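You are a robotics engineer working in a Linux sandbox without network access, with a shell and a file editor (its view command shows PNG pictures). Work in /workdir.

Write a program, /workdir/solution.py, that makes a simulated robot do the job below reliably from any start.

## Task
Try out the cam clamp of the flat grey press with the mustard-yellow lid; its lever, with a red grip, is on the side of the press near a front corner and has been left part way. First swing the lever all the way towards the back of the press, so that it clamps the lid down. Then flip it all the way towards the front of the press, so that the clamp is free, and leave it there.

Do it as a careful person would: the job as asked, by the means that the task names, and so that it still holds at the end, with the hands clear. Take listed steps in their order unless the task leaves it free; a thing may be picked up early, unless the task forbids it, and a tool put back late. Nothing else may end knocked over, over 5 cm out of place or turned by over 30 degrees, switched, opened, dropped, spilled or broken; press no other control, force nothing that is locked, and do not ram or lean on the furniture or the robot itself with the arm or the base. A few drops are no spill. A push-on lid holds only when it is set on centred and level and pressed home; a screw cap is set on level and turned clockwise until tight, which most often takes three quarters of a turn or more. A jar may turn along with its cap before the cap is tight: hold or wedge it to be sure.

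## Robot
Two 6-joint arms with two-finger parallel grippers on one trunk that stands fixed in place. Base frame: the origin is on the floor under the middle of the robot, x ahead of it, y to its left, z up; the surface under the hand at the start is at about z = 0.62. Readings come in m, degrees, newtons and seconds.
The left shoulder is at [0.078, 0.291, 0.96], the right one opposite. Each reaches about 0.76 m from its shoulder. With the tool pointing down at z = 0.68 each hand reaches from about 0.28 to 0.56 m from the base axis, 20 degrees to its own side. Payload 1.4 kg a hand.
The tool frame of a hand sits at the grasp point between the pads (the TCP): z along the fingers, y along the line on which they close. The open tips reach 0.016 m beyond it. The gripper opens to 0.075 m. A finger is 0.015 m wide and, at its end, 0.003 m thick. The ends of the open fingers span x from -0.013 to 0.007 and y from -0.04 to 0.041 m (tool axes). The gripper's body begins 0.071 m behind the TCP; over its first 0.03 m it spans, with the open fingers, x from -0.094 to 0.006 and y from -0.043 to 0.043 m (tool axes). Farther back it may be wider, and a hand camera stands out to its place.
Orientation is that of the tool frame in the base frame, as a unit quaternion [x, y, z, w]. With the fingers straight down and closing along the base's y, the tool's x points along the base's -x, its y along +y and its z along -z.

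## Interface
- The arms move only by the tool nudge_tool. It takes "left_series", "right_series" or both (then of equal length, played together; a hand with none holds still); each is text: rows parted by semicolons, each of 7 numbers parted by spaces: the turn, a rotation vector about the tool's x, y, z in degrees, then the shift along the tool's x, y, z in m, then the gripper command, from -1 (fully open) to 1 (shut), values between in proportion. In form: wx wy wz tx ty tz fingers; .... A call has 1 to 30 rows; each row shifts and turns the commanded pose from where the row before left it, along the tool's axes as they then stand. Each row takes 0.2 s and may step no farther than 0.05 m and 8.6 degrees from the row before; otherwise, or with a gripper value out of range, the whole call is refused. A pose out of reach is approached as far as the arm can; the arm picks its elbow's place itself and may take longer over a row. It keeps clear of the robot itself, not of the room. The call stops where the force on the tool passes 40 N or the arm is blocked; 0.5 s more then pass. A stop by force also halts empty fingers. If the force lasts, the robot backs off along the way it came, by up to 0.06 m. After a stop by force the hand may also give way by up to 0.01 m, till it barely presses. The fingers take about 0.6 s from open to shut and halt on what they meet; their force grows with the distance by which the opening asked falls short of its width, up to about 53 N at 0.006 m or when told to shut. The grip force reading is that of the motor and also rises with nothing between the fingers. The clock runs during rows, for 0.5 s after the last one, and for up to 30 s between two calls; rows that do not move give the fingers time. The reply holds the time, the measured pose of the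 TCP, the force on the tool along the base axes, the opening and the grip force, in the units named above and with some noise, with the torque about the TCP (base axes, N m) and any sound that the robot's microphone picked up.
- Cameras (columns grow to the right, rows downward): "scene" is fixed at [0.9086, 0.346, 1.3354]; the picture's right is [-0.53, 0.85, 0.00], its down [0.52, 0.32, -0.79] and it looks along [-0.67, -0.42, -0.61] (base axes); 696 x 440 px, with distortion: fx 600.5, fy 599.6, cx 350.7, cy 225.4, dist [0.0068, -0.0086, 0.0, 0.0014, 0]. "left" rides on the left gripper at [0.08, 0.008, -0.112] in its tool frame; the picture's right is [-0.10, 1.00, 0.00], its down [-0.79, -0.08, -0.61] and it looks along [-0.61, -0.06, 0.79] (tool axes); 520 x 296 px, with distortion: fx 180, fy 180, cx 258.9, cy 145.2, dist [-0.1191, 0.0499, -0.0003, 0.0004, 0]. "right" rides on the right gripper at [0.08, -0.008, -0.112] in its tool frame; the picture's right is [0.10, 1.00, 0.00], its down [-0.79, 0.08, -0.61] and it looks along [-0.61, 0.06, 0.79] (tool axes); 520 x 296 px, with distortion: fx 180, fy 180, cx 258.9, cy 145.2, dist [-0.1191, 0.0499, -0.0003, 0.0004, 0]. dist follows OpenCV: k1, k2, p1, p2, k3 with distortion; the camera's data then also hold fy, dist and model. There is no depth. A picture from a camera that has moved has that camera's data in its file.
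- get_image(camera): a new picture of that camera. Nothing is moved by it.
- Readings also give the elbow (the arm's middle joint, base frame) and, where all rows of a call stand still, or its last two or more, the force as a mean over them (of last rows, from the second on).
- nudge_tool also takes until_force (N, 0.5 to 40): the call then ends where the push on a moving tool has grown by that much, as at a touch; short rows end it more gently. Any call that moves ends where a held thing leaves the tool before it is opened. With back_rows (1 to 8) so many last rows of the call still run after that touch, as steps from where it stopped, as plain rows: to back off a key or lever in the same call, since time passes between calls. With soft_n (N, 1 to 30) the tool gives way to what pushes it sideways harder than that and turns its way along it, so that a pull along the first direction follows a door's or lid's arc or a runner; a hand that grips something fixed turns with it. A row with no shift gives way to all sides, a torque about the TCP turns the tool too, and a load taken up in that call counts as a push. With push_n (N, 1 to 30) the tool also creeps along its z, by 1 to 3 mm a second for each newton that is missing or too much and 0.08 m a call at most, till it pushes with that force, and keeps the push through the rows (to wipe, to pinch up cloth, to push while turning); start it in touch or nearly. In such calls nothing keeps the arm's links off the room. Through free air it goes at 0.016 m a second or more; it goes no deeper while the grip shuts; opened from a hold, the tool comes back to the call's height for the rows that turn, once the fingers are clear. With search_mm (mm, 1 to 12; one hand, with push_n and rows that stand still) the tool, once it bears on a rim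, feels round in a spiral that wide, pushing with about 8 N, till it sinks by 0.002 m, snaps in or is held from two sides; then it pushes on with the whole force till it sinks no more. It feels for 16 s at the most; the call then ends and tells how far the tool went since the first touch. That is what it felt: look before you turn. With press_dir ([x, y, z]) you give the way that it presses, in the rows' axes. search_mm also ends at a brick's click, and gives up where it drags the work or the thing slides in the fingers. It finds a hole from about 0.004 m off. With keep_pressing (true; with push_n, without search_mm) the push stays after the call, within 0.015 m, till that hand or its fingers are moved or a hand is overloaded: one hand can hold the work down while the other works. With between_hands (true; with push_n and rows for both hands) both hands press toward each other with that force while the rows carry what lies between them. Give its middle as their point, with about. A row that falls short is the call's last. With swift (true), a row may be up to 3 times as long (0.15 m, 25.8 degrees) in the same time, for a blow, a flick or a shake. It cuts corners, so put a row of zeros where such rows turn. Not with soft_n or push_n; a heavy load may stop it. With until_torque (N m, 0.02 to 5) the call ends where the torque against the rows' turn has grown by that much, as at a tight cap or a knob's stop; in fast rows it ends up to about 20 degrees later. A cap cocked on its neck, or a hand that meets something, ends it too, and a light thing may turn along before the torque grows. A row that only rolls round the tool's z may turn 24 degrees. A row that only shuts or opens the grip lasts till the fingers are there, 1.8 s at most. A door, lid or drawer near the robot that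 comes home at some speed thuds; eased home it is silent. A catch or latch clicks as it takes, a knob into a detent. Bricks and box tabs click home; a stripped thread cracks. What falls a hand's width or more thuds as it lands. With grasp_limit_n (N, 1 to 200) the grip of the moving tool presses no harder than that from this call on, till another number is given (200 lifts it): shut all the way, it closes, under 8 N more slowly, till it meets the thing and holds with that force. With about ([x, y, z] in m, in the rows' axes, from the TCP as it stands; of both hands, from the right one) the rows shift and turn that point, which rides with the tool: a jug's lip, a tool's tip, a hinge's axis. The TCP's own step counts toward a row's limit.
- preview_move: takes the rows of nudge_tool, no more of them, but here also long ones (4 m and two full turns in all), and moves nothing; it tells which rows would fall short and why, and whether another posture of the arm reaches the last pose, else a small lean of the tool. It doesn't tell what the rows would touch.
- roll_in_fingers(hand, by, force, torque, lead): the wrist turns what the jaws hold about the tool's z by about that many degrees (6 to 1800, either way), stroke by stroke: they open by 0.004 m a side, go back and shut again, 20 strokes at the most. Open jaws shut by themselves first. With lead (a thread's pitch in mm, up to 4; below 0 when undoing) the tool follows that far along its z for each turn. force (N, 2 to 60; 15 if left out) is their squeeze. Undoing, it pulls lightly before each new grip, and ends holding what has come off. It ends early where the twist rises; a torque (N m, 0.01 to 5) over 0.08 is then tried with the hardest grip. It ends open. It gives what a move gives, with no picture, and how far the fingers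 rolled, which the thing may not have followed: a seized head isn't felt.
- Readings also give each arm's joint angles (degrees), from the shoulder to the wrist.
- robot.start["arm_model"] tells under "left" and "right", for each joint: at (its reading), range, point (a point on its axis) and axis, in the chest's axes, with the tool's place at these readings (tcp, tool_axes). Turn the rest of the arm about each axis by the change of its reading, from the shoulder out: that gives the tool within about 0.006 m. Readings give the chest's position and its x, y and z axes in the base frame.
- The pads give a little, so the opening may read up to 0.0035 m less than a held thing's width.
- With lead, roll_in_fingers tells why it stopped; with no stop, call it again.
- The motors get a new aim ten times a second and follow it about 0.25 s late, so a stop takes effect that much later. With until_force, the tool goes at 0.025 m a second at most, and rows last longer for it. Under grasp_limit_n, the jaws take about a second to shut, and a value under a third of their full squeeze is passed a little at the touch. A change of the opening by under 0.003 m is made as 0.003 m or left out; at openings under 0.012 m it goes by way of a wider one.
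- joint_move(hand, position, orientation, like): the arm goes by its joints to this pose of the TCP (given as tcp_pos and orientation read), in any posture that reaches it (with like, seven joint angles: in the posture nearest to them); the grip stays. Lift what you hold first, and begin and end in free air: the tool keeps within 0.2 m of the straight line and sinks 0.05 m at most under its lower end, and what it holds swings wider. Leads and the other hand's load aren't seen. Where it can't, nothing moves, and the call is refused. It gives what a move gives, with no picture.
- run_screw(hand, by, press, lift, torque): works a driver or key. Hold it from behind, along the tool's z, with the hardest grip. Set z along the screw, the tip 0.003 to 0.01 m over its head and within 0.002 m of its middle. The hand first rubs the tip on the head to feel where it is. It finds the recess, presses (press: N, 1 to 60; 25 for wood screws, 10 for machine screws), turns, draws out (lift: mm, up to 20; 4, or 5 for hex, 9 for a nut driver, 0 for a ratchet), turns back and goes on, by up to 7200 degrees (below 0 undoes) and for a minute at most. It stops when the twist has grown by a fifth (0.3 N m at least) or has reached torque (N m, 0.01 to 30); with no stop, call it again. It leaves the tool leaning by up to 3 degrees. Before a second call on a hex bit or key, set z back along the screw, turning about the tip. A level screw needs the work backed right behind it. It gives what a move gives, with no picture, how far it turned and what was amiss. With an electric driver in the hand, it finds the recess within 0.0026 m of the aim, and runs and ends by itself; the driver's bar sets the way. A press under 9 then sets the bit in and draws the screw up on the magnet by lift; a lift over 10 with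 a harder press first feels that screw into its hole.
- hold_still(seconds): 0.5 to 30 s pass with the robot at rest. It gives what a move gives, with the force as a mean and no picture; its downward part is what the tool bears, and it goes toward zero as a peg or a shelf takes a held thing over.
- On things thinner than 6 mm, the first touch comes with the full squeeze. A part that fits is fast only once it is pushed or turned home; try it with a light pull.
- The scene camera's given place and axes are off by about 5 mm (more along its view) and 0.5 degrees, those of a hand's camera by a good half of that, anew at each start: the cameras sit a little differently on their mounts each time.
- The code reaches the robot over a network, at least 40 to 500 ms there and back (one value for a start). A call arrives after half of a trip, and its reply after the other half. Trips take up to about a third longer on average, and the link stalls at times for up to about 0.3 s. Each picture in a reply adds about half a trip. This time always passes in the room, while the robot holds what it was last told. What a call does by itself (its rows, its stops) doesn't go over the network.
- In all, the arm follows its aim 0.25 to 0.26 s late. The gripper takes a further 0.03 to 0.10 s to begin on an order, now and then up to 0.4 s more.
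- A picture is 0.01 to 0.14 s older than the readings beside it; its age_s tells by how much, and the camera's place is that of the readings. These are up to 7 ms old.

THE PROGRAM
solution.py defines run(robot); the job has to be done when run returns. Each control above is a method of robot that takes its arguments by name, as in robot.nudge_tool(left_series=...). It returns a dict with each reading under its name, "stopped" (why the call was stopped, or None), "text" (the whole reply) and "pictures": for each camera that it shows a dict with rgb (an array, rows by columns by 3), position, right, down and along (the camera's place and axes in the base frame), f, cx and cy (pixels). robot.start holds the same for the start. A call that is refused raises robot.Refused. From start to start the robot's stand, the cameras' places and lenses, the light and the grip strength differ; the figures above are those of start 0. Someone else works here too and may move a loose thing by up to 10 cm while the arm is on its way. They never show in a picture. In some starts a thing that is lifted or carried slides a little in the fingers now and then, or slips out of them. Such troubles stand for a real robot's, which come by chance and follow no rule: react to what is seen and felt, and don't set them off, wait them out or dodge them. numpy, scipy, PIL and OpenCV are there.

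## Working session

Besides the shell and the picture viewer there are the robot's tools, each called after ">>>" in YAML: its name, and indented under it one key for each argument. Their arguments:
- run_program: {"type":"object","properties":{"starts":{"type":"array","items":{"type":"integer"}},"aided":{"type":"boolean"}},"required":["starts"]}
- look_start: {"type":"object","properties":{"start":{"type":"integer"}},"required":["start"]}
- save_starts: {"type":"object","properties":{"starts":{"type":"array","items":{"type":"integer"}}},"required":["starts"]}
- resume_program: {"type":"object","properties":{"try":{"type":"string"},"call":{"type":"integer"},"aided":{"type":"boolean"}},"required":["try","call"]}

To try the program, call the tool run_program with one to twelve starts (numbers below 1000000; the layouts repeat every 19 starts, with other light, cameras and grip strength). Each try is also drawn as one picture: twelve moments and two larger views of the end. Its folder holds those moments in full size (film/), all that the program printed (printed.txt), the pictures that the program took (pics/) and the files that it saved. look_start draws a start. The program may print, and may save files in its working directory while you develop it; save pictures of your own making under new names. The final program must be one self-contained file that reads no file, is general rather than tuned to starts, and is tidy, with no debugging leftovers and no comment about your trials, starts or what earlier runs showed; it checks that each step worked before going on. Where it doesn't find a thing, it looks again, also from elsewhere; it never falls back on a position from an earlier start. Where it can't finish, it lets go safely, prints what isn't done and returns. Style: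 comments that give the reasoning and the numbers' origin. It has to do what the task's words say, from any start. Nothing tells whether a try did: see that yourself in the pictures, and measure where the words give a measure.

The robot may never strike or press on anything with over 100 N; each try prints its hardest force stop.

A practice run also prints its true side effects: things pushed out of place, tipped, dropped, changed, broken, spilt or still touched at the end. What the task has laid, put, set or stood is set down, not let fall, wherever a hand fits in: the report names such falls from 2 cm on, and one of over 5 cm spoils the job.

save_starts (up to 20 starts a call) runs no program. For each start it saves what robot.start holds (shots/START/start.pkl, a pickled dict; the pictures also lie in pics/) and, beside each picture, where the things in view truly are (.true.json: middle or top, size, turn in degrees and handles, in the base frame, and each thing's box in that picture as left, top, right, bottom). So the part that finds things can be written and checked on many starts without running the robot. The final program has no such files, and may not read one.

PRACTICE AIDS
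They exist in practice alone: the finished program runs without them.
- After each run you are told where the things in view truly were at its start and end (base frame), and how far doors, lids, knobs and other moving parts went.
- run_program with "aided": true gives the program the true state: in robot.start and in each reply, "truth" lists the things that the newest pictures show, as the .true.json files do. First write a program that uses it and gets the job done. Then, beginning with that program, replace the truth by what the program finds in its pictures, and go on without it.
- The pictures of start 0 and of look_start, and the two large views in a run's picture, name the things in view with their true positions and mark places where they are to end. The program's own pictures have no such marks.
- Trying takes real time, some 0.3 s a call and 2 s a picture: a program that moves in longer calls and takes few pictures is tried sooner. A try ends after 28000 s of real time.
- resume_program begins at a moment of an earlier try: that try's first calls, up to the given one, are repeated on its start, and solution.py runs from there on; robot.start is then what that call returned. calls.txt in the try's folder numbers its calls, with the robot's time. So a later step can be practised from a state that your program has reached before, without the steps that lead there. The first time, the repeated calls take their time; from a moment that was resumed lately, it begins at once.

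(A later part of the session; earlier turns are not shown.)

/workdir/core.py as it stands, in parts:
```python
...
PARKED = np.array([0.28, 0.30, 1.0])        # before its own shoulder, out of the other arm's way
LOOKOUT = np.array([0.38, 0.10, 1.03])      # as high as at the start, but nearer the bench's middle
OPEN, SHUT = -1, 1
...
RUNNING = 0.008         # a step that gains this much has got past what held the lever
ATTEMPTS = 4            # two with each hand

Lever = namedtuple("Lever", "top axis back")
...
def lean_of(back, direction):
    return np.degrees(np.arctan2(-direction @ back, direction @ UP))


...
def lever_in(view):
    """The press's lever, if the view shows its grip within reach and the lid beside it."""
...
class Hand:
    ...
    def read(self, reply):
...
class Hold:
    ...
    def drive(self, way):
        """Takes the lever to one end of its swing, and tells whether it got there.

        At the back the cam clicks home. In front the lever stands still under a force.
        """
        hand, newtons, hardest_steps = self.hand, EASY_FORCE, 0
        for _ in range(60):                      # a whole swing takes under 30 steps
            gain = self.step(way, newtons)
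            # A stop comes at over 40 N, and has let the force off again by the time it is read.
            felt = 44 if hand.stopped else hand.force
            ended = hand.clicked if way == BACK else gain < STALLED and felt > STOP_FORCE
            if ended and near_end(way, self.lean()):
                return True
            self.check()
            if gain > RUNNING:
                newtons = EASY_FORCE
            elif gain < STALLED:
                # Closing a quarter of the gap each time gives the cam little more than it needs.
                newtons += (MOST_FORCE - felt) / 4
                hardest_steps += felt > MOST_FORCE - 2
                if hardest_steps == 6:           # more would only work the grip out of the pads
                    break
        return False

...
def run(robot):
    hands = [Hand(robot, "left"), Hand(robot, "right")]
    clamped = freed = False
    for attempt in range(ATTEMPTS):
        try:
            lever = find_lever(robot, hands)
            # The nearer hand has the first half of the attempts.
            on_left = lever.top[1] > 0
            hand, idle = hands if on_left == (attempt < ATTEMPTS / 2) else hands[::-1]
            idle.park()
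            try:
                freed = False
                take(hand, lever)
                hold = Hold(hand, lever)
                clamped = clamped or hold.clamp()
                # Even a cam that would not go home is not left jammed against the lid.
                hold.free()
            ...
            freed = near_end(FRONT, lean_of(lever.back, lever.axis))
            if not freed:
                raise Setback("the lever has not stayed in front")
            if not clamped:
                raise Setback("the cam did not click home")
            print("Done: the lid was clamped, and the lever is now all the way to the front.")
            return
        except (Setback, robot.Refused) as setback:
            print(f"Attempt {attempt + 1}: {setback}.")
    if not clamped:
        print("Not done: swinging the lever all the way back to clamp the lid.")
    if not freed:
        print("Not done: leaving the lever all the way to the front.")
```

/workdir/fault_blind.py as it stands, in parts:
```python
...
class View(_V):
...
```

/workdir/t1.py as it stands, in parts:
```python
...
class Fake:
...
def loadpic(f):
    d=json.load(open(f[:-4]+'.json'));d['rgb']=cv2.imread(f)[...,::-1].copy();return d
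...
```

```bash
cd /workdir && python3 - <<'EOF'
s=open('core.py').read()
def rep(a,b):
    global s
    assert s.count(a)==1,a
    s=s.replace(a,b)
rep('''ATTEMPTS = 4            # two with each hand
''','''# The hand for each attempt. The farther arm is nearly straight, so its friction reads as more force
# and leaves less for the cam: it gets one turn only, in case the nearer one is hindered.
ATTEMPTS = ("nearer", "nearer", "farther", "nearer")
''')
rep('''    for attempt in range(ATTEMPTS):
''','''    for attempt, which in enumerate(ATTEMPTS, start=1):
''')
rep('''            # The nearer hand has the first half of the attempts.
''','')
rep('''on_left == (attempt < ATTEMPTS / 2) else''','''on_left == (which == "nearer") else''')
rep('Attempt {attempt + 1}','Attempt {attempt}')
rep('# a whole swing takes under 30 steps','# the whole arc of 0.16, even at a stalling pace')
rep('''# as high as at the start, but nearer the bench's middle''','''# 0.15 above the grip, and near the bench's middle''')
open('core.py','w').write(s)
EOF
awk 'length>100{print FILENAME": "FNR": "length}' core.py; sed -n 1,75p core.py; sed -n '/^class Hold/,$p' core.py; cat t1.py | head -40
```

```text
"""Tries out the cam clamp of the press with the mustard-yellow lid.

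The lever's red grip is found by fitting a cylinder to its outline, and the lid's edges tell which
way the press faces. One hand, steered by its own camera, takes the grip, swings it back until the
cam clicks home, swings it forward to the front stop and lets go. Both ends are found by feel, and
a last look confirms that the lever has stayed in front.

Lengths are in metres, angles in degrees and places in the base frame. The lever's "lean" is its
angle from upright, positive towards the front of the press.
"""

from collections import namedtuple

import cv2
import numpy as np
from scipy.optimize import least_squares
from scipy.spatial import ConvexHull
from scipy.spatial.transform import Rotation

AHEAD = np.array([1.0, 0.0, 0.0])
UP = np.array([0.0, 0.0, 1.0])

# The build of the clamp, measured on the press.
GRIP_RADIUS = 0.0105
GRIP_LENGTH = 0.088
GRIP_BEVEL = 0.003
LEVER_LENGTH = 0.218    # from the pivot to the top of the grip
LID_ABOVE_PIVOT = 0.08
BACK, FRONT = -1, 1
END_LEAN = {BACK: -4, FRONT: 40}
MID_LEAN = 18           # the middle of the swing: the first guess for a lever left part way
LEAN_ERROR = 9          # up to 6 from the tilt of a hand's camera, and 3 from the fit

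# The robot, from its description.
SHOULDER = np.array([0.078, 0.291, 0.96])   # the left one; the right one mirrors it
REACH = 0.76
PARKED = np.array([0.28, 0.30, 1.0])        # before its own shoulder, out of the other arm's way
LOOKOUT = np.array([0.38, 0.10, 1.03])      # 0.15 above the grip, and near the bench's middle
OPEN, SHUT = -1, 1
# N m per radian, from the force read against each joint's lag. The third joint is locked.
JOINT_STIFFNESS = np.array([80, 80, np.inf, 80, 10, 10, 10])

# The hold. The pads close along the pivot's axis, so the grip can swivel between them. The fingers
# point nearly along the cam's stroke, as the soft wrist bears a force only along the tool.
HOLD_PITCH = 10         # fingers below level; any flatter, the wrist runs out of range in front
HOLD_BELOW_TOP = 0.014  # the longest leverage that keeps the 0.015 wide fingers wholly on the grip
HOLD_DEPTH = 0.005      # the grip's axis lies this far behind the TCP, 0.021 from the fingertips
STAND_OFF = 0.10        # well over the 0.03 or so by which the true hand can be off its readings

# Working the lever.
EASY_FORCE = 18         # N: about twice the friction of the arm and the free lever together
EASY_LEAD = 0.025       # the aim runs no farther ahead, so that the lever meets its stop gently
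STOP_FORCE = 13         # N: clearly more than that friction, so the lever is bearing on something
MOST_FORCE = 38         # N: just under the 40 at which the robot stops a move
STALLED = 0.003         # a step gains no more than this from the give of pads and arm alone
RUNNING = 0.008         # a step that gains this much has got past what held the lever
# The hand for each attempt. The farther arm is nearly straight, so its friction reads as more force
# and leaves less for the cam: it gets one turn only, in case the nearer one is hindered.
ATTEMPTS = ("nearer", "nearer", "farther", "nearer")

Lever = namedtuple("Lever", "top axis back")


class Setback(Exception):
    """A step did not work; the message says how."""


def unit(vector):
    return vector / np.linalg.norm(vector)


def leaning(back, lean):
    """Direction of a lever with this lean, on a press whose back lies in the direction `back`."""
    return np.cos(np.radians(lean)) * UP - np.sin(np.radians(lean)) * back

class Hold:
    """A hand that has shut on the grip and works the lever."""

    RADIUS = LEVER_LENGTH - HOLD_BELOW_TOP

    def __init__(self, hand, lever):
        self.hand, self.back = hand, lever.back
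        self.pivot = hand.place - self.RADIUS * leaning(lever.back, lean_of(lever.back, lever.axis))
        self.check()

    def check(self):
        """The opening reads up to 0.0035 under the grip's width, unless the grip has slid off."""
        if abs(self.hand.opening - 2 * GRIP_RADIUS) > 0.0045:
            raise Setback("the grip is not between the pads")

    def lean(self):
        return lean_of(self.back, self.hand.place - self.pivot)

    def step(self, way, newtons):
        """Bears on the lever along its arc, to the BACK or FRONT; gives the distance gained."""
        before = self.lean()
        tangent = leaning(self.back, before + 90 * way)
        self.hand.bear(tangent, newtons, pointing(self.back, HOLD_PITCH))
        return way * np.radians(self.lean() - before) * self.RADIUS

    def drive(self, way):
        """Takes the lever to one end of its swing, and tells whether it got there.

        At the back the cam clicks home. In front the lever stands still under a force.
        """
        hand, newtons, hardest_steps = self.hand, EASY_FORCE, 0
        for _ in range(60):                      # the whole arc of 0.16, even at a stalling pace
            gain = self.step(way, newtons)
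            # A stop comes at over 40 N, and has let the force off again by the time it is read.
            felt = 44 if hand.stopped else hand.force
            ended = hand.clicked if way == BACK else gain < STALLED and felt > STOP_FORCE
            if ended and near_end(way, self.lean()):
                return True
            self.check()
            if gain > RUNNING:
                newtons = EASY_FORCE
            elif gain < STALLED:
                # Closing a quarter of the gap each time gives the cam little more than it needs.
                newtons += (MOST_FORCE - felt) / 4
                hardest_steps += felt > MOST_FORCE - 2
                if hardest_steps == 6:           # more would only work the grip out of the pads
                    break
        return False

    def clamp(self):
        """Swings the lever back. Tells whether the cam is home and holds with no force on it."""
        home = self.drive(BACK)
        self.step(BACK, 0)
        return home and near_end(BACK, self.lean())

    def free(self):
        if not self.drive(FRONT):
            raise Setback("the lever stuck short of its front stop")
        self.check()


# ----------------------------------------------------------------------------------------- the job

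def views(robot, hands):
    """Yields ever more searching views, each only when the one before has not served."""
    yield View(robot, "scene")
    for hand in hands:
        hand.park()
    yield View(robot, "scene")
    # A hand's camera sees past the fingers from the tool's axis to 30 degrees above it. The first
    # pitch takes in a press at the middle of the reach, the others a nearer and a farther one.
    for pitch in (55, 70, 40):
        for hand in hands:
            hand.travel(LOOKOUT * hand.mirror, pointing(AHEAD, pitch))
            view = View(robot, hand.side)
            hand.park()
            yield view


def find_lever(robot, hands):
    for view in views(robot, hands):
        lever = lever_in(view)
        if lever is not None:
            return lever
    raise Setback("no red grip is to be seen beside a yellow lid")


def look_again(hand, lever):
    """The lever as the hand's own camera sees it, which cancels the errors of its readings."""
    for _ in range(2):
        view = View(hand.robot, hand.side)
        for outline in red_outlines(view):
            seen = fit_grip(view, outline, lever.back, lean_of(lever.back, lever.axis),
                            view.tilt_error)
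            # The press may have been moved by 0.1, and each of the two looks may be 0.03 off.
            if seen is not None and np.linalg.norm(seen.top - lever.top) < 0.16:
                return seen
    raise Setback(f"the {hand.side} hand's camera does not see the grip")


def take(hand, lever):
    """Steers the open fingers round the grip from the front, and shuts them."""
    turn = pointing(lever.back, HOLD_PITCH)
    along = turn.apply([0, 0, 1])

    def goal(seen, gap):
        return seen.top - HOLD_BELOW_TOP * seen.axis + (HOLD_DEPTH - gap) * along

    hand.travel(goal(lever, STAND_OFF), turn)
    seen = look_again(hand, lever)
    # At a gap of 0.04 the fingertips are still clear of the grip. The joints' friction lets the
    # hand be placed to about 0.004; twice that still leaves the pads on the grip.
    for gap, tolerance in ((STAND_OFF, 0.015), (0.04, 0.008), (0, 0.004)):
        for _ in range(5):
            miss = goal(seen, gap) - hand.place
            if np.linalg.norm(miss) < tolerance:
                break
            hand.travel(hand.aim + miss, turn, step=0.012)
            seen = look_again(hand, seen)
        if np.linalg.norm(goal(seen, gap) - hand.place) > 2 * tolerance:
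            raise Setback("the fingers could not be lined up with the grip")
    hand.set_fingers(SHUT)


def let_go(hand):
    """Takes the force off, so that the hand does not spring away, then opens and withdraws."""
    hand.move(hand.place, hand.turn)
    hand.set_fingers(OPEN)
    if hand.opening < 3 * GRIP_RADIUS:
        raise Setback(f"the {hand.side} hand has not opened")
    # Backwards along the fingers and a little up, as a lever in front leans towards the hand.
    away = hand.aim_turn.apply([0, 0, -0.07]) + 0.02 * UP
    hand.travel(hand.aim + away, hand.aim_turn, step=0.015)
    hand.park()


def run(robot):
    hands = [Hand(robot, "left"), Hand(robot, "right")]
    clamped = freed = False
    for attempt, which in enumerate(ATTEMPTS, start=1):
        try:
            lever = find_lever(robot, hands)
            on_left = lever.top[1] > 0
            hand, idle = hands if on_left == (which == "nearer") else hands[::-1]
            idle.park()
            try:
                freed = False
                take(hand, lever)
                hold = Hold(hand, lever)
                clamped = clamped or hold.clamp()
                # Even a cam that would not go home is not left jammed against the lid.
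                hold.free()
            finally:
                let_go(hand)
            lever = find_lever(robot, hands)
            freed = near_end(FRONT, lean_of(lever.back, lever.axis))
            if not freed:
                raise Setback("the lever has not stayed in front")
            if not clamped:
                raise Setback("the cam did not click home")
            print("Done: the lid was clamped, and the lever is now all the way to the front.")
            return
        except (Setback, robot.Refused) as setback:
            print(f"Attempt {attempt}: {setback}.")
    if not clamped:
        print("Not done: swinging the lever all the way back to clamp the lid.")
    if not freed:
        print("Not done: leaving the lever all the way to the front.")
import pickle,json,sys,time,glob,re
import core;from core import *
np.set_printoptions(precision=3,suppress=True,linewidth=170)
class Fake:
    def __init__(s,p): s.p=p
    def get_image(s,camera): return {'pictures':{camera:s.p}}
def loadpic(f):
    d=json.load(open(f[:-4]+'.json'));d['rgb']=cv2.imread(f)[...,::-1].copy();return d
a=np.radians(17.2);ax=np.array([-np.sin(a),0,np.cos(a)])
def truth(i):
    return np.array([t for t in json.load(open(f'shots/{i}/pics/000_scene.true.json'))['things'] if t['name']=='platen clamp lever'][0]['pivot'])
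if __name__=='__main__':
  D=[]
  for i in range(59):
    L=lever_in(View(Fake(pickle.load(open(f'shots/{i}/start.pkl','rb'))['pictures']['scene']),'scene'))
    if L is None: print(i,'NONE');continue
    D.append([*((L.top-truth(i)-.218*ax)*1000),lean_of(L.back,L.axis),np.degrees(L.back[1])])
  D=np.array(D);print(D.mean(0),D.std(0),D.min(0),D.max(0),sep='\n')
```

```bash
cd /workdir && python3 t1.py && cat > t2.py <<'EOF'
from t1 import *
import traceback
from multiprocessing import Pool
def one(f):
    cam=re.search(r'_(scene|left|right)\.png',f).group(1)
    try:
        L=lever_in(View(Fake(loadpic(f)),cam))
    except Exception as e:
        return f,cam,'EXC '+repr(e)
    return f,cam,None if L is None else (L.top,lean_of(L.back,L.axis),np.degrees(np.arctan2(L.back[1],L.back[0])))
if __name__=='__main__':
    fs=[f for f in glob.glob('runs/01[2-5]*/pics/*.png')+glob.glob('shots/*/pics/*.png') if re.search(r'_(scene|left|right)\.png',f)]
    R=Pool(4).map(one,fs)
    print(len(R),'pictures')
    for cam in('scene','left','right'):
        r=[x for x in R if x[1]==cam];ok=[x for x in r if isinstance(x[2],tuple)]
        print(cam,len(r),'found',len(ok),'exc',[x for x in r if isinstance(x[2],str)][:3])
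        for f,_,(top,lean,head) in ok:
            if not(0.45<top[0]<0.67 and -0.11<top[1]<0.07 and 0.76<top[2]<0.9 and abs(head)<10): print('  odd',f,top,round(lean),round(head))
EOF
python3 t2.py | head -50
```

```text
[ 0.034  0.773 -0.926 17.605 -0.069]
[5.73  6.623 7.177 0.663 0.778]
[-17.36  -11.958 -15.116  16.02   -2.631]
[10.22  18.976 15.984 19.65   2.082]
477 pictures
scene 154 found 150 exc []
left 140 found 39 exc []
  odd runs/015_start112/pics/072_left.png [ 0.638 -0.074  0.878] -3 -37
  odd runs/015_start117/pics/044_left.png [0.612 0.026 0.897] 1 15
  odd runs/015_start117/pics/012_left.png [0.551 0.028 0.885] 16 18
  odd runs/015_start117/pics/017_left.png [0.548 0.028 0.883] 17 18
  odd runs/015_start117/pics/007_left.png [0.551 0.025 0.888] 15 12
  odd runs/015_start117/pics/046_left.png [0.613 0.025 0.898] 2 -25
  odd runs/015_start117/pics/009_left.png [0.55  0.028 0.885] 16 -35
  odd runs/015_start117/pics/005_left.png [0.55  0.025 0.888] 16 11
  odd runs/013_start101/pics/009_left.png [0.573 0.033 0.862] 10 13
  odd runs/013_start101/pics/005_left.png [0.577 0.03  0.86 ] 7 11
  odd runs/015_start115/pics/067_left.png [ 0.628 -0.023  0.882] -3 -15
  odd runs/012_start9/pics/007_left.png [0.563 0.029 0.88 ] 8 21
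  odd runs/012_start9/pics/009_left.png [0.556 0.03  0.879] 12 16
  odd runs/012_start9/pics/005_left.png [0.564 0.026 0.881] 6 23
  odd runs/013_start104/pics/014_left.png [0.553 0.031 0.876] 12 31
  odd runs/013_start104/pics/000_left.png [0.601 0.029 0.853] 13 -16
  odd runs/013_start104/pics/011_left.png [0.554 0.029 0.877] 13 19
  odd runs/013_start104/pics/007_left.png [0.559 0.029 0.879] 11 13
  odd runs/013_start104/pics/005_left.png [0.558 0.028 0.879] 10 19
  odd runs/014_start111/pics/000_left.png [ 0.594 -0.047  0.845] 12 -16
  odd shots/2/pics/000_left.png [ 0.579 -0.063  0.824] 10 -15
  odd shots/25/pics/000_left.png [0.574 0.033 0.84 ] 12 -15
  odd shots/44/pics/000_left.png [0.576 0.036 0.84 ] 10 -13
  odd shots/22/pics/000_left.png [ 0.576 -0.     0.868] 17 -15
right 183 found 38 exc []
  odd runs/012_start8/pics/005_right.png [ 0.545 -0.058  0.884] 15 31
  odd shots/22/pics/000_right.png [0.703 0.077 0.781] 0 0
  odd shots/58/pics/000_right.png [ 0.49  -0.115  0.687] 34 -3
```

```bash
cd /workdir && cp core.py solution.py && python3 -m pyflakes solution.py 2>&1 | head; grep -n "open(\|pickle\|truth" solution.py; python3 -c "import solution"
```

```text
python3.13: No module named pyflakes
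```

>>> run_program:
  starts: [1007,1008,1009,1010,1011,1012,1013,1014,1015,1016,1017,1018]

```text
start 1007: the program ran to its end; ended at 69 s after 50 calls; force stops 0; side effects: none; picture: runs/016_start1007/film.png
truly, at the start (base frame, m): platen clamp lever middle [0.584, 0.032, 0.772], turned to 17.2 degrees (shut -4.0, open 40.0); blue paint swatch middle [0.443, 0.46, 0.852], turned -90.0 degrees; sprung shoe of the clamp lever middle [0.594, 0.017, 0.738], slid to -0.0 (shut 0.0, open 0.004); light box dimmer dial middle [0.516, 0.52, 0.895], turned to 0.0 degrees (shut 0.0, open 120.0); dry mounting press power switch middle [0.554, -0.035, 0.656], turned to -7.0 degrees (shut -7.0, open 7.0)
truly, at the end (base frame, m): platen clamp lever middle [0.541, 0.032, 0.749], turned to 40.0 degrees (shut -4.0, open 40.0); blue paint swatch middle [0.443, 0.46, 0.852], turned -90.0 degrees; light box dimmer dial middle [0.516, 0.52, 0.895], turned to 0.0 degrees (shut 0.0, open 120.0); drawing pencil middle [0.448, 0.66, 0.854], turned -85.0 degrees
truly, parts that move: platen clamp lever turns from -4 (shut) to 40 (open) degrees: 17.2 at the start, -4 to 40 on the way, 40 at the end; sprung shoe of the clamp lever slides from 0 (shut) to 4 (open) mm: -0 at the start, -0 to 2.4 on the way, -0 at the end; light box dimmer dial turns from 0 (shut) to 120 (open) degrees: 0 at the start, 0 to 0 on the way, 0 at the end; dry mounting press power switch turns from -7 (shut) to 7 (open) degrees: -7 at the start, -7 to -7 on the way, -7 at the end; heated platen turns from 0 (shut) to 65 (open) degrees: -0 at the start, -0 to -0 on the way, -0 at the end; desk fan vanes turns from 0 (shut) to 180 (open) degrees: 0 at the start, 0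 to 0 on the way, 0 at the end; desk fan speed dial turns from 0 (shut) to 120 (open) degrees: 0 at the start, 0 to 0 on the way, 0 at the end; top plan chest drawer slides from 0 (shut) to 613 (open) mm: 0 at the start, 0 to 0 on the way, 0 at the end
Done: the lid was clamped, and the lever is now all the way to the front.

start 1008: the program ran to its end; ended at 80 s after 51 calls; force stops 0; side effects: none; picture: runs/016_start1008/film.png
truly, at the start (base frame, m): platen clamp lever middle [0.584, -0.018, 0.772], turned to 17.2 degrees (shut -4.0, open 40.0); blue paint swatch middle [0.443, 0.41, 0.852], turned -90.0 degrees; light box dimmer dial middle [0.516, 0.47, 0.895], turned to 0.0 degrees (shut 0.0, open 120.0); sprung shoe of the clamp lever middle [0.594, -0.033, 0.738], slid to -0.0 (shut 0.0, open 0.004)
truly, at the end (base frame, m): platen clamp lever middle [0.541, -0.018, 0.749], turned to 40.0 degrees (shut -4.0, open 40.0); blue paint swatch middle [0.443, 0.41, 0.852], turned -90.0 degrees; light box dimmer dial middle [0.516, 0.47, 0.895], turned to 0.0 degrees (shut 0.0, open 120.0); drawing pencil middle [0.448, 0.61, 0.854], turned -85.0 degrees
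truly, parts that move: platen clamp lever turns from -4 (shut) to 40 (open) degrees: 17.2 at the start, -4 to 40 on the way, 40 at the end; light box dimmer dial turns from 0 (shut) to 120 (open) degrees: 0 at the start, 0 to 0 on the way, 0 at the end; sprung shoe of the clamp lever slides from 0 (shut) to 4 (open) mm: -0 at the start, -0 to 2.4 on the way, -0 at the end; dry mounting press power switch turns from -7 (shut) to 7 (open) degrees: -7 at the start, -7 to -7 on the way, -7 at the end; desk fan vanes turns from 0 (shut) to 180 (open) degrees: 0 at the start, 0 to 0 on the way, 0 at the end; heated platen turns from 0 (shut) to 65 (open) degrees: -0 at the start, -0 to -0 on the way, -0 at the end; desk fan speed dial turns from 0 (shut) to 120 (open) degrees: 0 at the start, 0 to 0 on the way, 0 at the end; top plan chest drawer slides from 0 (shut) to 613 (open) mm: 0 at the start, 0 to 0 on the way, 0 at the end
Done: the lid was clamped, and the lever is now all the way to the front.

start 1009: the program ran to its end; ended at 70 s after 49 calls; force stops 0; side effects: none; picture: runs/016_start1009/film.png
truly, at the start (base frame, m): platen clamp lever middle [0.584, -0.068, 0.772], turned to 17.2 degrees (shut -4.0, open 40.0); sprung shoe of the clamp lever middle [0.594, -0.083, 0.738], slid to -0.0 (shut 0.0, open 0.004); dry mounting press power switch middle [0.554, -0.135, 0.656], turned to -7.0 degrees (shut -7.0, open 7.0); blue paint swatch middle [0.443, 0.36, 0.852], turned -90.0 degrees; heated platen middle [0.696, -0.305, 0.717], turned to -0.0 degrees (shut 0.0, open 65.0)
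truly, at the end (base frame, m): platen clamp lever middle [0.541, -0.068, 0.749], turned to 40.0 degrees (shut -4.0, open 40.0); blue paint swatch middle [0.443, 0.36, 0.852], turned -90.0 degrees; light box dimmer dial middle [0.516, 0.42, 0.895], turned to 0.0 degrees (shut 0.0, open 120.0); drawing pencil middle [0.448, 0.56, 0.854], turned -85.0 degrees
truly, parts that move: platen clamp lever turns from -4 (shut) to 40 (open) degrees: 17.2 at the start, -4 to 40 on the way, 40 at the end; sprung shoe of the clamp lever slides from 0 (shut) to 4 (open) mm: -0 at the start, -0 to 2.4 on the way, -0 at the end; dry mounting press power switch turns from -7 (shut) to 7 (open) degrees: -7 at the start, -7 to -7 on the way, -7 at the end; heated platen turns from 0 (shut) to 65 (open) degrees: -0 at the start, -0 to -0 on the way, -0 at the end; light box dimmer dial turns from 0 (shut) to 120 (open) degrees: 0 at the start, 0 to 0 on the way, 0 at the end; desk fan vanes turns from 0 (shut) to 180 (open) degrees: 0 at the start, 0 to 0 on the way, 0 at the end; desk fan speed dial turns from 0 (shut) to 120 (open) degrees: 0 at the start, 0 to 0 on the way, 0 at the end; top plan chest drawer slides from 0 (shut) to 613 (open) mm: 0 at the start, 0 to 0 on the way, 0 at the end
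Done: the lid was clamped, and the lever is now all the way to the front.

start 1010: the program ran to its end; ended at 90 s after 64 calls; force stops 0; side effects: none; picture: runs/016_start1010/film.png
truly, at the start (base frame, m): platen clamp lever middle [0.584, 0.032, 0.772], turned to 17.2 degrees (shut -4.0, open 40.0); sprung shoe of the clamp lever middle [0.594, 0.017, 0.738], slid to -0.0 (shut 0.0, open 0.004); blue paint swatch middle [0.443, 0.46, 0.852], turned -90.0 degrees; dry mounting press power switch middle [0.554, -0.035, 0.656], turned to -7.0 degrees (shut -7.0, open 7.0); light box dimmer dial middle [0.516, 0.52, 0.895], turned to 0.0 degrees (shut 0.0, open 120.0)
truly, at the end (base frame, m): platen clamp lever middle [0.541, 0.032, 0.749], turned to 40.0 degrees (shut -4.0, open 40.0); blue paint swatch middle [0.443, 0.46, 0.852], turned -90.0 degrees; light box dimmer dial middle [0.516, 0.52, 0.895], turned to 0.0 degrees (shut 0.0, open 120.0); drawing pencil middle [0.448, 0.66, 0.854], turned -85.0 degrees
truly, parts that move: platen clamp lever turns from -4 (shut) to 40 (open) degrees: 17.2 at the start, -4 to 40 on the way, 40 at the end; sprung shoe of the clamp lever slides from 0 (shut) to 4 (open) mm: -0 at the start, -0 to 2.4 on the way, -0 at the end; dry mounting press power switch turns from -7 (shut) to 7 (open) degrees: -7 at the start, -7 to -7 on the way, -7 at the end; light box dimmer dial turns from 0 (shut) to 120 (open) degrees: 0 at the start, 0 to 0 on the way, 0 at the end; heated platen turns from 0 (shut) to 65 (open) degrees: -0 at the start, -0 to -0 on the way, -0 at the end; desk fan vanes turns from 0 (shut) to 180 (open) degrees: 0 at the start, 0 to 0 on the way, 0 at the end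; desk fan speed dial turns from 0 (shut) to 120 (open) degrees: 0 at the start, 0 to 0 on the way, 0 at the end; top plan chest drawer slides from 0 (shut) to 613 (open) mm: 0 at the start, 0 to 0 on the way, 0 at the end
Done: the lid was clamped, and the lever is now all the way to the front.

start 1011: the program ran to its end; ended at 80 s after 52 calls; force stops 0; side effects: none; picture: runs/016_start1011/film.png
truly, at the start (base frame, m): platen clamp lever middle [0.584, -0.018, 0.772], turned to 17.2 degrees (shut -4.0, open 40.0); blue paint swatch middle [0.443, 0.41, 0.852], turned -90.0 degrees; sprung shoe of the clamp lever middle [0.594, -0.033, 0.738], slid to -0.0 (shut 0.0, open 0.004); dry mounting press power switch middle [0.554, -0.085, 0.656], turned to -7.0 degrees (shut -7.0, open 7.0); light box dimmer dial middle [0.516, 0.47, 0.895], turned to 0.0 degrees (shut 0.0, open 120.0)
truly, at the end (base frame, m): platen clamp lever middle [0.541, -0.018, 0.749], turned to 40.0 degrees (shut -4.0, open 40.0); blue paint swatch middle [0.443, 0.41, 0.852], turned -90.0 degrees; light box dimmer dial middle [0.516, 0.47, 0.895], turned to 0.0 degrees (shut 0.0, open 120.0); drawing pencil middle [0.448, 0.61, 0.854], turned -85.0 degrees
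truly, parts that move: platen clamp lever turns from -4 (shut) to 40 (open) degrees: 17.2 at the start, -4 to 40 on the way, 40 at the end; sprung shoe of the clamp lever slides from 0 (shut) to 4 (open) mm: -0 at the start, -0 to 2.4 on the way, -0 at the end; dry mounting press power switch turns from -7 (shut) to 7 (open) degrees: -7 at the start, -7 to -7 on the way, -7 at the end; light box dimmer dial turns from 0 (shut) to 120 (open) degrees: 0 at the start, 0 to 0 on the way, 0 at the end; heated platen turns from 0 (shut) to 65 (open) degrees: -0 at the start, -0 to -0 on the way, -0 at the end; desk fan vanes turns from 0 (shut) to 180 (open) degrees: 0 at the start, 0 to 0 on the way, 0 at the end; desk fan speed dial turns from 0 (shut) to 120 (open) degrees: 0 at the start, 0 to 0 on the way, 0 at the end; top plan chest drawer slides from 0 (shut) to 613 (open) mm: 0 at the start, 0 to 0 on the way, 0 at the end
Done: the lid was clamped, and the lever is now all the way to the front.

start 1012: the program ran to its end; ended at 88 s after 52 calls; force stops 0; side effects: none; picture: runs/016_start1012/film.png
truly, at the start (base frame, m): platen clamp lever middle [0.584, -0.068, 0.772], turned to 17.2 degrees (shut -4.0, open 40.0); blue paint swatch middle [0.443, 0.36, 0.852], turned -90.0 degrees; sprung shoe of the clamp lever middle [0.594, -0.083, 0.738], slid to -0.0 (shut 0.0, open 0.004); light box dimmer dial middle [0.516, 0.42, 0.895], turned to 0.0 degrees (shut 0.0, open 120.0); dry mounting press power switch middle [0.554, -0.135, 0.656], turned to -7.0 degrees (shut -7.0, open 7.0)
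truly, at the end (base frame, m): platen clamp lever middle [0.541, -0.068, 0.749], turned to 40.0 degrees (shut -4.0, open 40.0); blue paint swatch middle [0.443, 0.36, 0.852], turned -90.0 degrees; light box dimmer dial middle [0.516, 0.42, 0.895], turned to 0.0 degrees (shut 0.0, open 120.0); drawing pencil middle [0.448, 0.56, 0.854], turned -85.0 degrees
truly, parts that move: platen clamp lever turns from -4 (shut) to 40 (open) degrees: 17.2 at the start, -4 to 40 on the way, 40 at the end; sprung shoe of the clamp lever slides from 0 (shut) to 4 (open) mm: -0 at the start, -0 to 2.4 on the way, -0 at the end; light box dimmer dial turns from 0 (shut) to 120 (open) degrees: 0 at the start, 0 to 0 on the way, 0 at the end; dry mounting press power switch turns from -7 (shut) to 7 (open) degrees: -7 at the start, -7 to -7 on the way, -7 at the end; heated platen turns from 0 (shut) to 65 (open) degrees: -0 at the start, -0 to -0 on the way, -0 at the end; desk fan vanes turns from 0 (shut) to 180 (open) degrees: 0 at the start, 0 to 0 on the way, 0 at the end; desk fan speed dial turns from 0 (shut) to 120 (open) degrees: 0 at the start, 0 to 0 on the way, 0 at the end; top plan chest drawer slides from 0 (shut) to 613 (open) mm: 0 at the start, 0 to 0 on the way, 0 at the end
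Done: the lid was clamped, and the lever is now all the way to the front.

start 1013: the program ran to its end; ended at 91 s after 56 calls; force stops 1, the hardest at 40 N; side effects: none; picture: runs/016_start1013/film.png
truly, at the start (base frame, m): platen clamp lever middle [0.584, 0.032, 0.772], turned to 17.2 degrees (shut -4.0, open 40.0); blue paint swatch middle [0.443, 0.46, 0.852], turned -90.0 degrees; sprung shoe of the clamp lever middle [0.594, 0.017, 0.738], slid to -0.0 (shut 0.0, open 0.004); dry mounting press power switch middle [0.554, -0.035, 0.656], turned to -7.0 degrees (shut -7.0, open 7.0); light box dimmer dial middle [0.516, 0.52, 0.895], turned to 0.0 degrees (shut 0.0, open 120.0)
truly, at the end (base frame, m): platen clamp lever middle [0.541, 0.032, 0.749], turned to 40.0 degrees (shut -4.0, open 40.0); blue paint swatch middle [0.443, 0.46, 0.852], turned -90.0 degrees; light box dimmer dial middle [0.516, 0.52, 0.895], turned to 0.0 degrees (shut 0.0, open 120.0)
truly, parts that move: platen clamp lever turns from -4 (shut) to 40 (open) degrees: 17.2 at the start, -4 to 40 on the way, 40 at the end; sprung shoe of the clamp lever slides from 0 (shut) to 4 (open) mm: -0 at the start, -0 to 2.4 on the way, -0 at the end; dry mounting press power switch turns from -7 (shut) to 7 (open) degrees: -7 at the start, -7 to -7 on the way, -7 at the end; light box dimmer dial turns from 0 (shut) to 120 (open) degrees: 0 at the start, 0 to 0 on the way, 0 at the end; heated platen turns from 0 (shut) to 65 (open) degrees: -0 at the start, -0 to -0 on the way, -0 at the end; desk fan vanes turns from 0 (shut) to 180 (open) degrees: 0 at the start, 0 to 0 on the way, 0 at the end; desk fan speed dial turns from 0 (shut) to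 120 (open) degrees: 0 at the start, 0 to 0 on the way, 0 at the end; top plan chest drawer slides from 0 (shut) to 613 (open) mm: 0 at the start, 0 to 0 on the way, 0 at the end
Done: the lid was clamped, and the lever is now all the way to the front.

start 1014: the program ran to its end; ended at 84 s after 52 calls; force stops 0; side effects: none; picture: runs/016_start1014/film.png
truly, at the start (base frame, m): platen clamp lever middle [0.584, -0.018, 0.772], turned to 17.2 degrees (shut -4.0, open 40.0); blue paint swatch middle [0.443, 0.41, 0.852], turned -90.0 degrees; sprung shoe of the clamp lever middle [0.594, -0.033, 0.738], slid to -0.0 (shut 0.0, open 0.004); light box dimmer dial middle [0.516, 0.47, 0.895], turned to 0.0 degrees (shut 0.0, open 120.0); dry mounting press power switch middle [0.554, -0.085, 0.656], turned to -7.0 degrees (shut -7.0, open 7.0)
truly, at the end (base frame, m): platen clamp lever middle [0.541, -0.018, 0.749], turned to 40.0 degrees (shut -4.0, open 40.0); blue paint swatch middle [0.443, 0.41, 0.852], turned -90.0 degrees; light box dimmer dial middle [0.516, 0.47, 0.895], turned to 0.0 degrees (shut 0.0, open 120.0); drawing pencil middle [0.448, 0.61, 0.854], turned -85.0 degrees
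truly, parts that move: platen clamp lever turns from -4 (shut) to 40 (open) degrees: 17.2 at the start, -4 to 40 on the way, 40 at the end; sprung shoe of the clamp lever slides from 0 (shut) to 4 (open) mm: -0 at the start, -0 to 2.4 on the way, -0 at the end; light box dimmer dial turns from 0 (shut) to 120 (open) degrees: 0 at the start, 0 to 0 on the way, 0 at the end; dry mounting press power switch turns from -7 (shut) to 7 (open) degrees: -7 at the start, -7 to -7 on the way, -7 at the end; heated platen turns from 0 (shut) to 65 (open) degrees: -0 at the start, -0 to -0 on the way, -0 at the end; desk fan vanes turns from 0 (shut) to 180 (open) degrees: 0 at the start, 0 to 0 on the way, 0 at the end; desk fan speed dial turns from 0 (shut) to 120 (open) degrees: 0 at the start, 0 to 0 on the way, 0 at the end; top plan chest drawer slides from 0 (shut) to 613 (open) mm: 0 at the start, 0 to 0 on the way, 0 at the end
Done: the lid was clamped, and the lever is now all the way to the front.

start 1015: the program ran to its end; ended at 76 s after 56 calls; force stops 0; side effects: none; picture: runs/016_start1015/film.png
truly, at the start (base frame, m): platen clamp lever middle [0.584, -0.068, 0.772], turned to 17.2 degrees (shut -4.0, open 40.0); blue paint swatch middle [0.443, 0.36, 0.852], turned -90.0 degrees; sprung shoe of the clamp lever middle [0.594, -0.083, 0.738], slid to -0.0 (shut 0.0, open 0.004); dry mounting press power switch middle [0.554, -0.135, 0.656], turned to -7.0 degrees (shut -7.0, open 7.0); light box dimmer dial middle [0.516, 0.42, 0.895], turned to 0.0 degrees (shut 0.0, open 120.0); heated platen middle [0.696, -0.305, 0.717], turned to -0.0 degrees (shut 0.0, open 65.0)
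truly, at the end (base frame, m): platen clamp lever middle [0.541, -0.068, 0.749], turned to 40.0 degrees (shut -4.0, open 40.0); blue paint swatch middle [0.443, 0.36, 0.852], turned -90.0 degrees; light box dimmer dial middle [0.516, 0.42, 0.895], turned to 0.0 degrees (shut 0.0, open 120.0); drawing pencil middle [0.448, 0.56, 0.854], turned -85.0 degrees
truly, parts that move: platen clamp lever turns from -4 (shut) to 40 (open) degrees: 17.2 at the start, -4 to 40 on the way, 40 at the end; sprung shoe of the clamp lever slides from 0 (shut) to 4 (open) mm: -0 at the start, -0 to 2.3 on the way, -0 at the end; dry mounting press power switch turns from -7 (shut) to 7 (open) degrees: -7 at the start, -7 to -7 on the way, -7 at the end; light box dimmer dial turns from 0 (shut) to 120 (open) degrees: 0 at the start, 0 to 0 on the way, 0 at the end; heated platen turns from 0 (shut) to 65 (open) degrees: -0 at the start, -0 to -0 on the way, -0 at the end; desk fan vanes turns from 0 (shut) to 180 (open) degrees: 0 at the start, 0 to 0 on the way, 0 at the end; desk fan speed dial turns from 0 (shut) to 120 (open) degrees: 0 at the start, 0 to 0 on the way, 0 at the end; top plan chest drawer slides from 0 (shut) to 613 (open) mm: 0 at the start, 0 to 0 on the way, 0 at the end
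Done: the lid was clamped, and the lever is now all the way to the front.

start 1016: the program ran to its end; ended at 72 s after 50 calls; force stops 0; side effects: none; picture: runs/016_start1016/film.png
truly, at the start (base frame, m): platen clamp lever middle [0.584, 0.032, 0.772], turned to 17.2 degrees (shut -4.0, open 40.0); blue paint swatch middle [0.443, 0.46, 0.852], turned -90.0 degrees; sprung shoe of the clamp lever middle [0.594, 0.017, 0.738], slid to -0.0 (shut 0.0, open 0.004); light box dimmer dial middle [0.516, 0.52, 0.895], turned to 0.0 degrees (shut 0.0, open 120.0); dry mounting press power switch middle [0.554, -0.035, 0.656], turned to -7.0 degrees (shut -7.0, open 7.0)
truly, at the end (base frame, m): platen clamp lever middle [0.541, 0.032, 0.749], turned to 40.0 degrees (shut -4.0, open 40.0); blue paint swatch middle [0.443, 0.46, 0.852], turned -90.0 degrees; light box dimmer dial middle [0.516, 0.52, 0.895], turned to 0.0 degrees (shut 0.0, open 120.0); drawing pencil middle [0.448, 0.66, 0.854], turned -85.0 degrees
truly, parts that move: platen clamp lever turns from -4 (shut) to 40 (open) degrees: 17.2 at the start, -4 to 40 on the way, 40 at the end; sprung shoe of the clamp lever slides from 0 (shut) to 4 (open) mm: -0 at the start, -0 to 2.4 on the way, -0 at the end; light box dimmer dial turns from 0 (shut) to 120 (open) degrees: 0 at the start, 0 to 0 on the way, 0 at the end; dry mounting press power switch turns from -7 (shut) to 7 (open) degrees: -7 at the start, -7 to -7 on the way, -7 at the end; desk fan vanes turns from 0 (shut) to 180 (open) degrees: 0 at the start, 0 to 0 on the way, 0 at the end; heated platen turns from 0 (shut) to 65 (open) degrees: -0 at the start, -0 to -0 on the way, -0 at the end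; desk fan speed dial turns from 0 (shut) to 120 (open) degrees: 0 at the start, 0 to 0 on the way, 0 at the end; top plan chest drawer slides from 0 (shut) to 613 (open) mm: 0 at the start, 0 to 0 on the way, 0 at the end
Done: the lid was clamped, and the lever is now all the way to the front.

start 1017: the program ran to its end; ended at 103 s after 61 calls; force stops 0; side effects: none; picture: runs/016_start1017/film.png
truly, at the start (base frame, m): platen clamp lever middle [0.584, -0.018, 0.772], turned to 17.2 degrees (shut -4.0, open 40.0); blue paint swatch middle [0.443, 0.41, 0.852], turned -90.0 degrees; sprung shoe of the clamp lever middle [0.594, -0.033, 0.738], slid to -0.0 (shut 0.0, open 0.004); dry mounting press power switch middle [0.554, -0.085, 0.656], turned to -7.0 degrees (shut -7.0, open 7.0); light box dimmer dial middle [0.516, 0.47, 0.895], turned to 0.0 degrees (shut 0.0, open 120.0); heated platen middle [0.696, -0.255, 0.717], turned to -0.0 degrees (shut 0.0, open 65.0)
truly, at the end (base frame, m): platen clamp lever middle [0.541, -0.018, 0.749], turned to 40.0 degrees (shut -4.0, open 40.0); blue paint swatch middle [0.443, 0.41, 0.852], turned -90.0 degrees; light box dimmer dial middle [0.516, 0.47, 0.895], turned to 0.0 degrees (shut 0.0, open 120.0); drawing pencil middle [0.448, 0.61, 0.854], turned -85.0 degrees
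truly, parts that move: platen clamp lever turns from -4 (shut) to 40 (open) degrees: 17.2 at the start, -4 to 40 on the way, 40 at the end; sprung shoe of the clamp lever slides from 0 (shut) to 4 (open) mm: -0 at the start, -0 to 2.4 on the way, -0 at the end; dry mounting press power switch turns from -7 (shut) to 7 (open) degrees: -7 at the start, -7 to -7 on the way, -7 at the end; light box dimmer dial turns from 0 (shut) to 120 (open) degrees: 0 at the start, 0 to 0 on the way, 0 at the end; heated platen turns from 0 (shut) to 65 (open) degrees: -0 at the start, -0 to -0 on the way, -0 at the end; desk fan vanes turns from 0 (shut) to 180 (open) degrees: 0 at the start, 0 to 0 on the way, 0 at the end; desk fan speed dial turns from 0 (shut) to 120 (open) degrees: 0 at the start, 0 to 0 on the way, 0 at the end; top plan chest drawer slides from 0 (shut) to 613 (open) mm: 0 at the start, 0 to 0 on the way, 0 at the end
Done: the lid was clamped, and the lever is now all the way to the front.

start 1018: the program ran to its end; ended at 100 s after 63 calls; force stops 0; side effects: none; picture: runs/016_start1018/film.png
truly, at the start (base frame, m): platen clamp lever middle [0.584, -0.068, 0.772], turned to 17.2 degrees (shut -4.0, open 40.0); blue paint swatch middle [0.443, 0.36, 0.852], turned -90.0 degrees; sprung shoe of the clamp lever middle [0.594, -0.083, 0.738], slid to -0.0 (shut 0.0, open 0.004); dry mounting press power switch middle [0.554, -0.135, 0.656], turned to -7.0 degrees (shut -7.0, open 7.0); light box dimmer dial middle [0.516, 0.42, 0.895], turned to 0.0 degrees (shut 0.0, open 120.0); heated platen middle [0.696, -0.305, 0.717], turned to -0.0 degrees (shut 0.0, open 65.0)
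truly, at the end (base frame, m): platen clamp lever middle [0.541, -0.068, 0.749], turned to 40.0 degrees (shut -4.0, open 40.0); blue paint swatch middle [0.443, 0.36, 0.852], turned -90.0 degrees; light box dimmer dial middle [0.516, 0.42, 0.895], turned to 0.0 degrees (shut 0.0, open 120.0); drawing pencil middle [0.448, 0.56, 0.854], turned -85.0 degrees
truly, parts that move: platen clamp lever turns from -4 (shut) to 40 (open) degrees: 17.2 at the start, -4 to 40 on the way, 40 at the end; sprung shoe of the clamp lever slides from 0 (shut) to 4 (open) mm: -0 at the start, -0 to 2.4 on the way, -0 at the end; dry mounting press power switch turns from -7 (shut) to 7 (open) degrees: -7 at the start, -7 to -7 on the way, -7 at the end; light box dimmer dial turns from 0 (shut) to 120 (open) degrees: 0 at the start, 0 to 0 on the way, 0 at the end; heated platen turns from 0 (shut) to 65 (open) degrees: -0 at the start, -0 to -0 on the way, -0 at the end; desk fan vanes turns from 0 (shut) to 180 (open) degrees: 0 at the start, 0 to 0 on the way, 0 at the end; desk fan speed dial turns from 0 (shut) to 120 (open) degrees: 0 at the start, 0 to 0 on the way, 0 at the end; top plan chest drawer slides from 0 (shut) to 613 (open) mm: 0 at the start, 0 to 0 on the way, 0 at the end
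Done: the lid was clamped, and the lever is now all the way to the front.
```

```bash
cd /workdir && ls runs/016_start1013; cut -c1-150 runs/016_start1013/calls.txt | sed -n '20,48p'
```

```text
calls.txt
film
film.png
pics
printed.txt
solution.py
20 32.1 s nudge_tool
21 33.7 s nudge_tool
22 35.3 s nudge_tool
23 37.1 s nudge_tool
24 38.6 s nudge_tool
25 40.2 s nudge_tool
26 41.8 s nudge_tool
27 43.4 s nudge_tool
28 44.9 s nudge_tool
29 46.1 s nudge_tool
30 47.7 s nudge_tool
31 49.2 s nudge_tool
32 51.0 s nudge_tool
33 52.6 s nudge_tool
34 54.1 s nudge_tool
35 55.6 s nudge_tool
36 57.2 s nudge_tool
37 58.8 s nudge_tool
38 60.4 s nudge_tool
39 62.5 s nudge_tool
40 64.0 s nudge_tool
41 65.6 s nudge_tool
42 67.2 s nudge_tool
43 68.8 s nudge_tool
44 70.3 s nudge_tool
45 71.8 s nudge_tool
46 73.4 s nudge_tool
47 74.9 s nudge_tool
48 76.5 s nudge_tool
```

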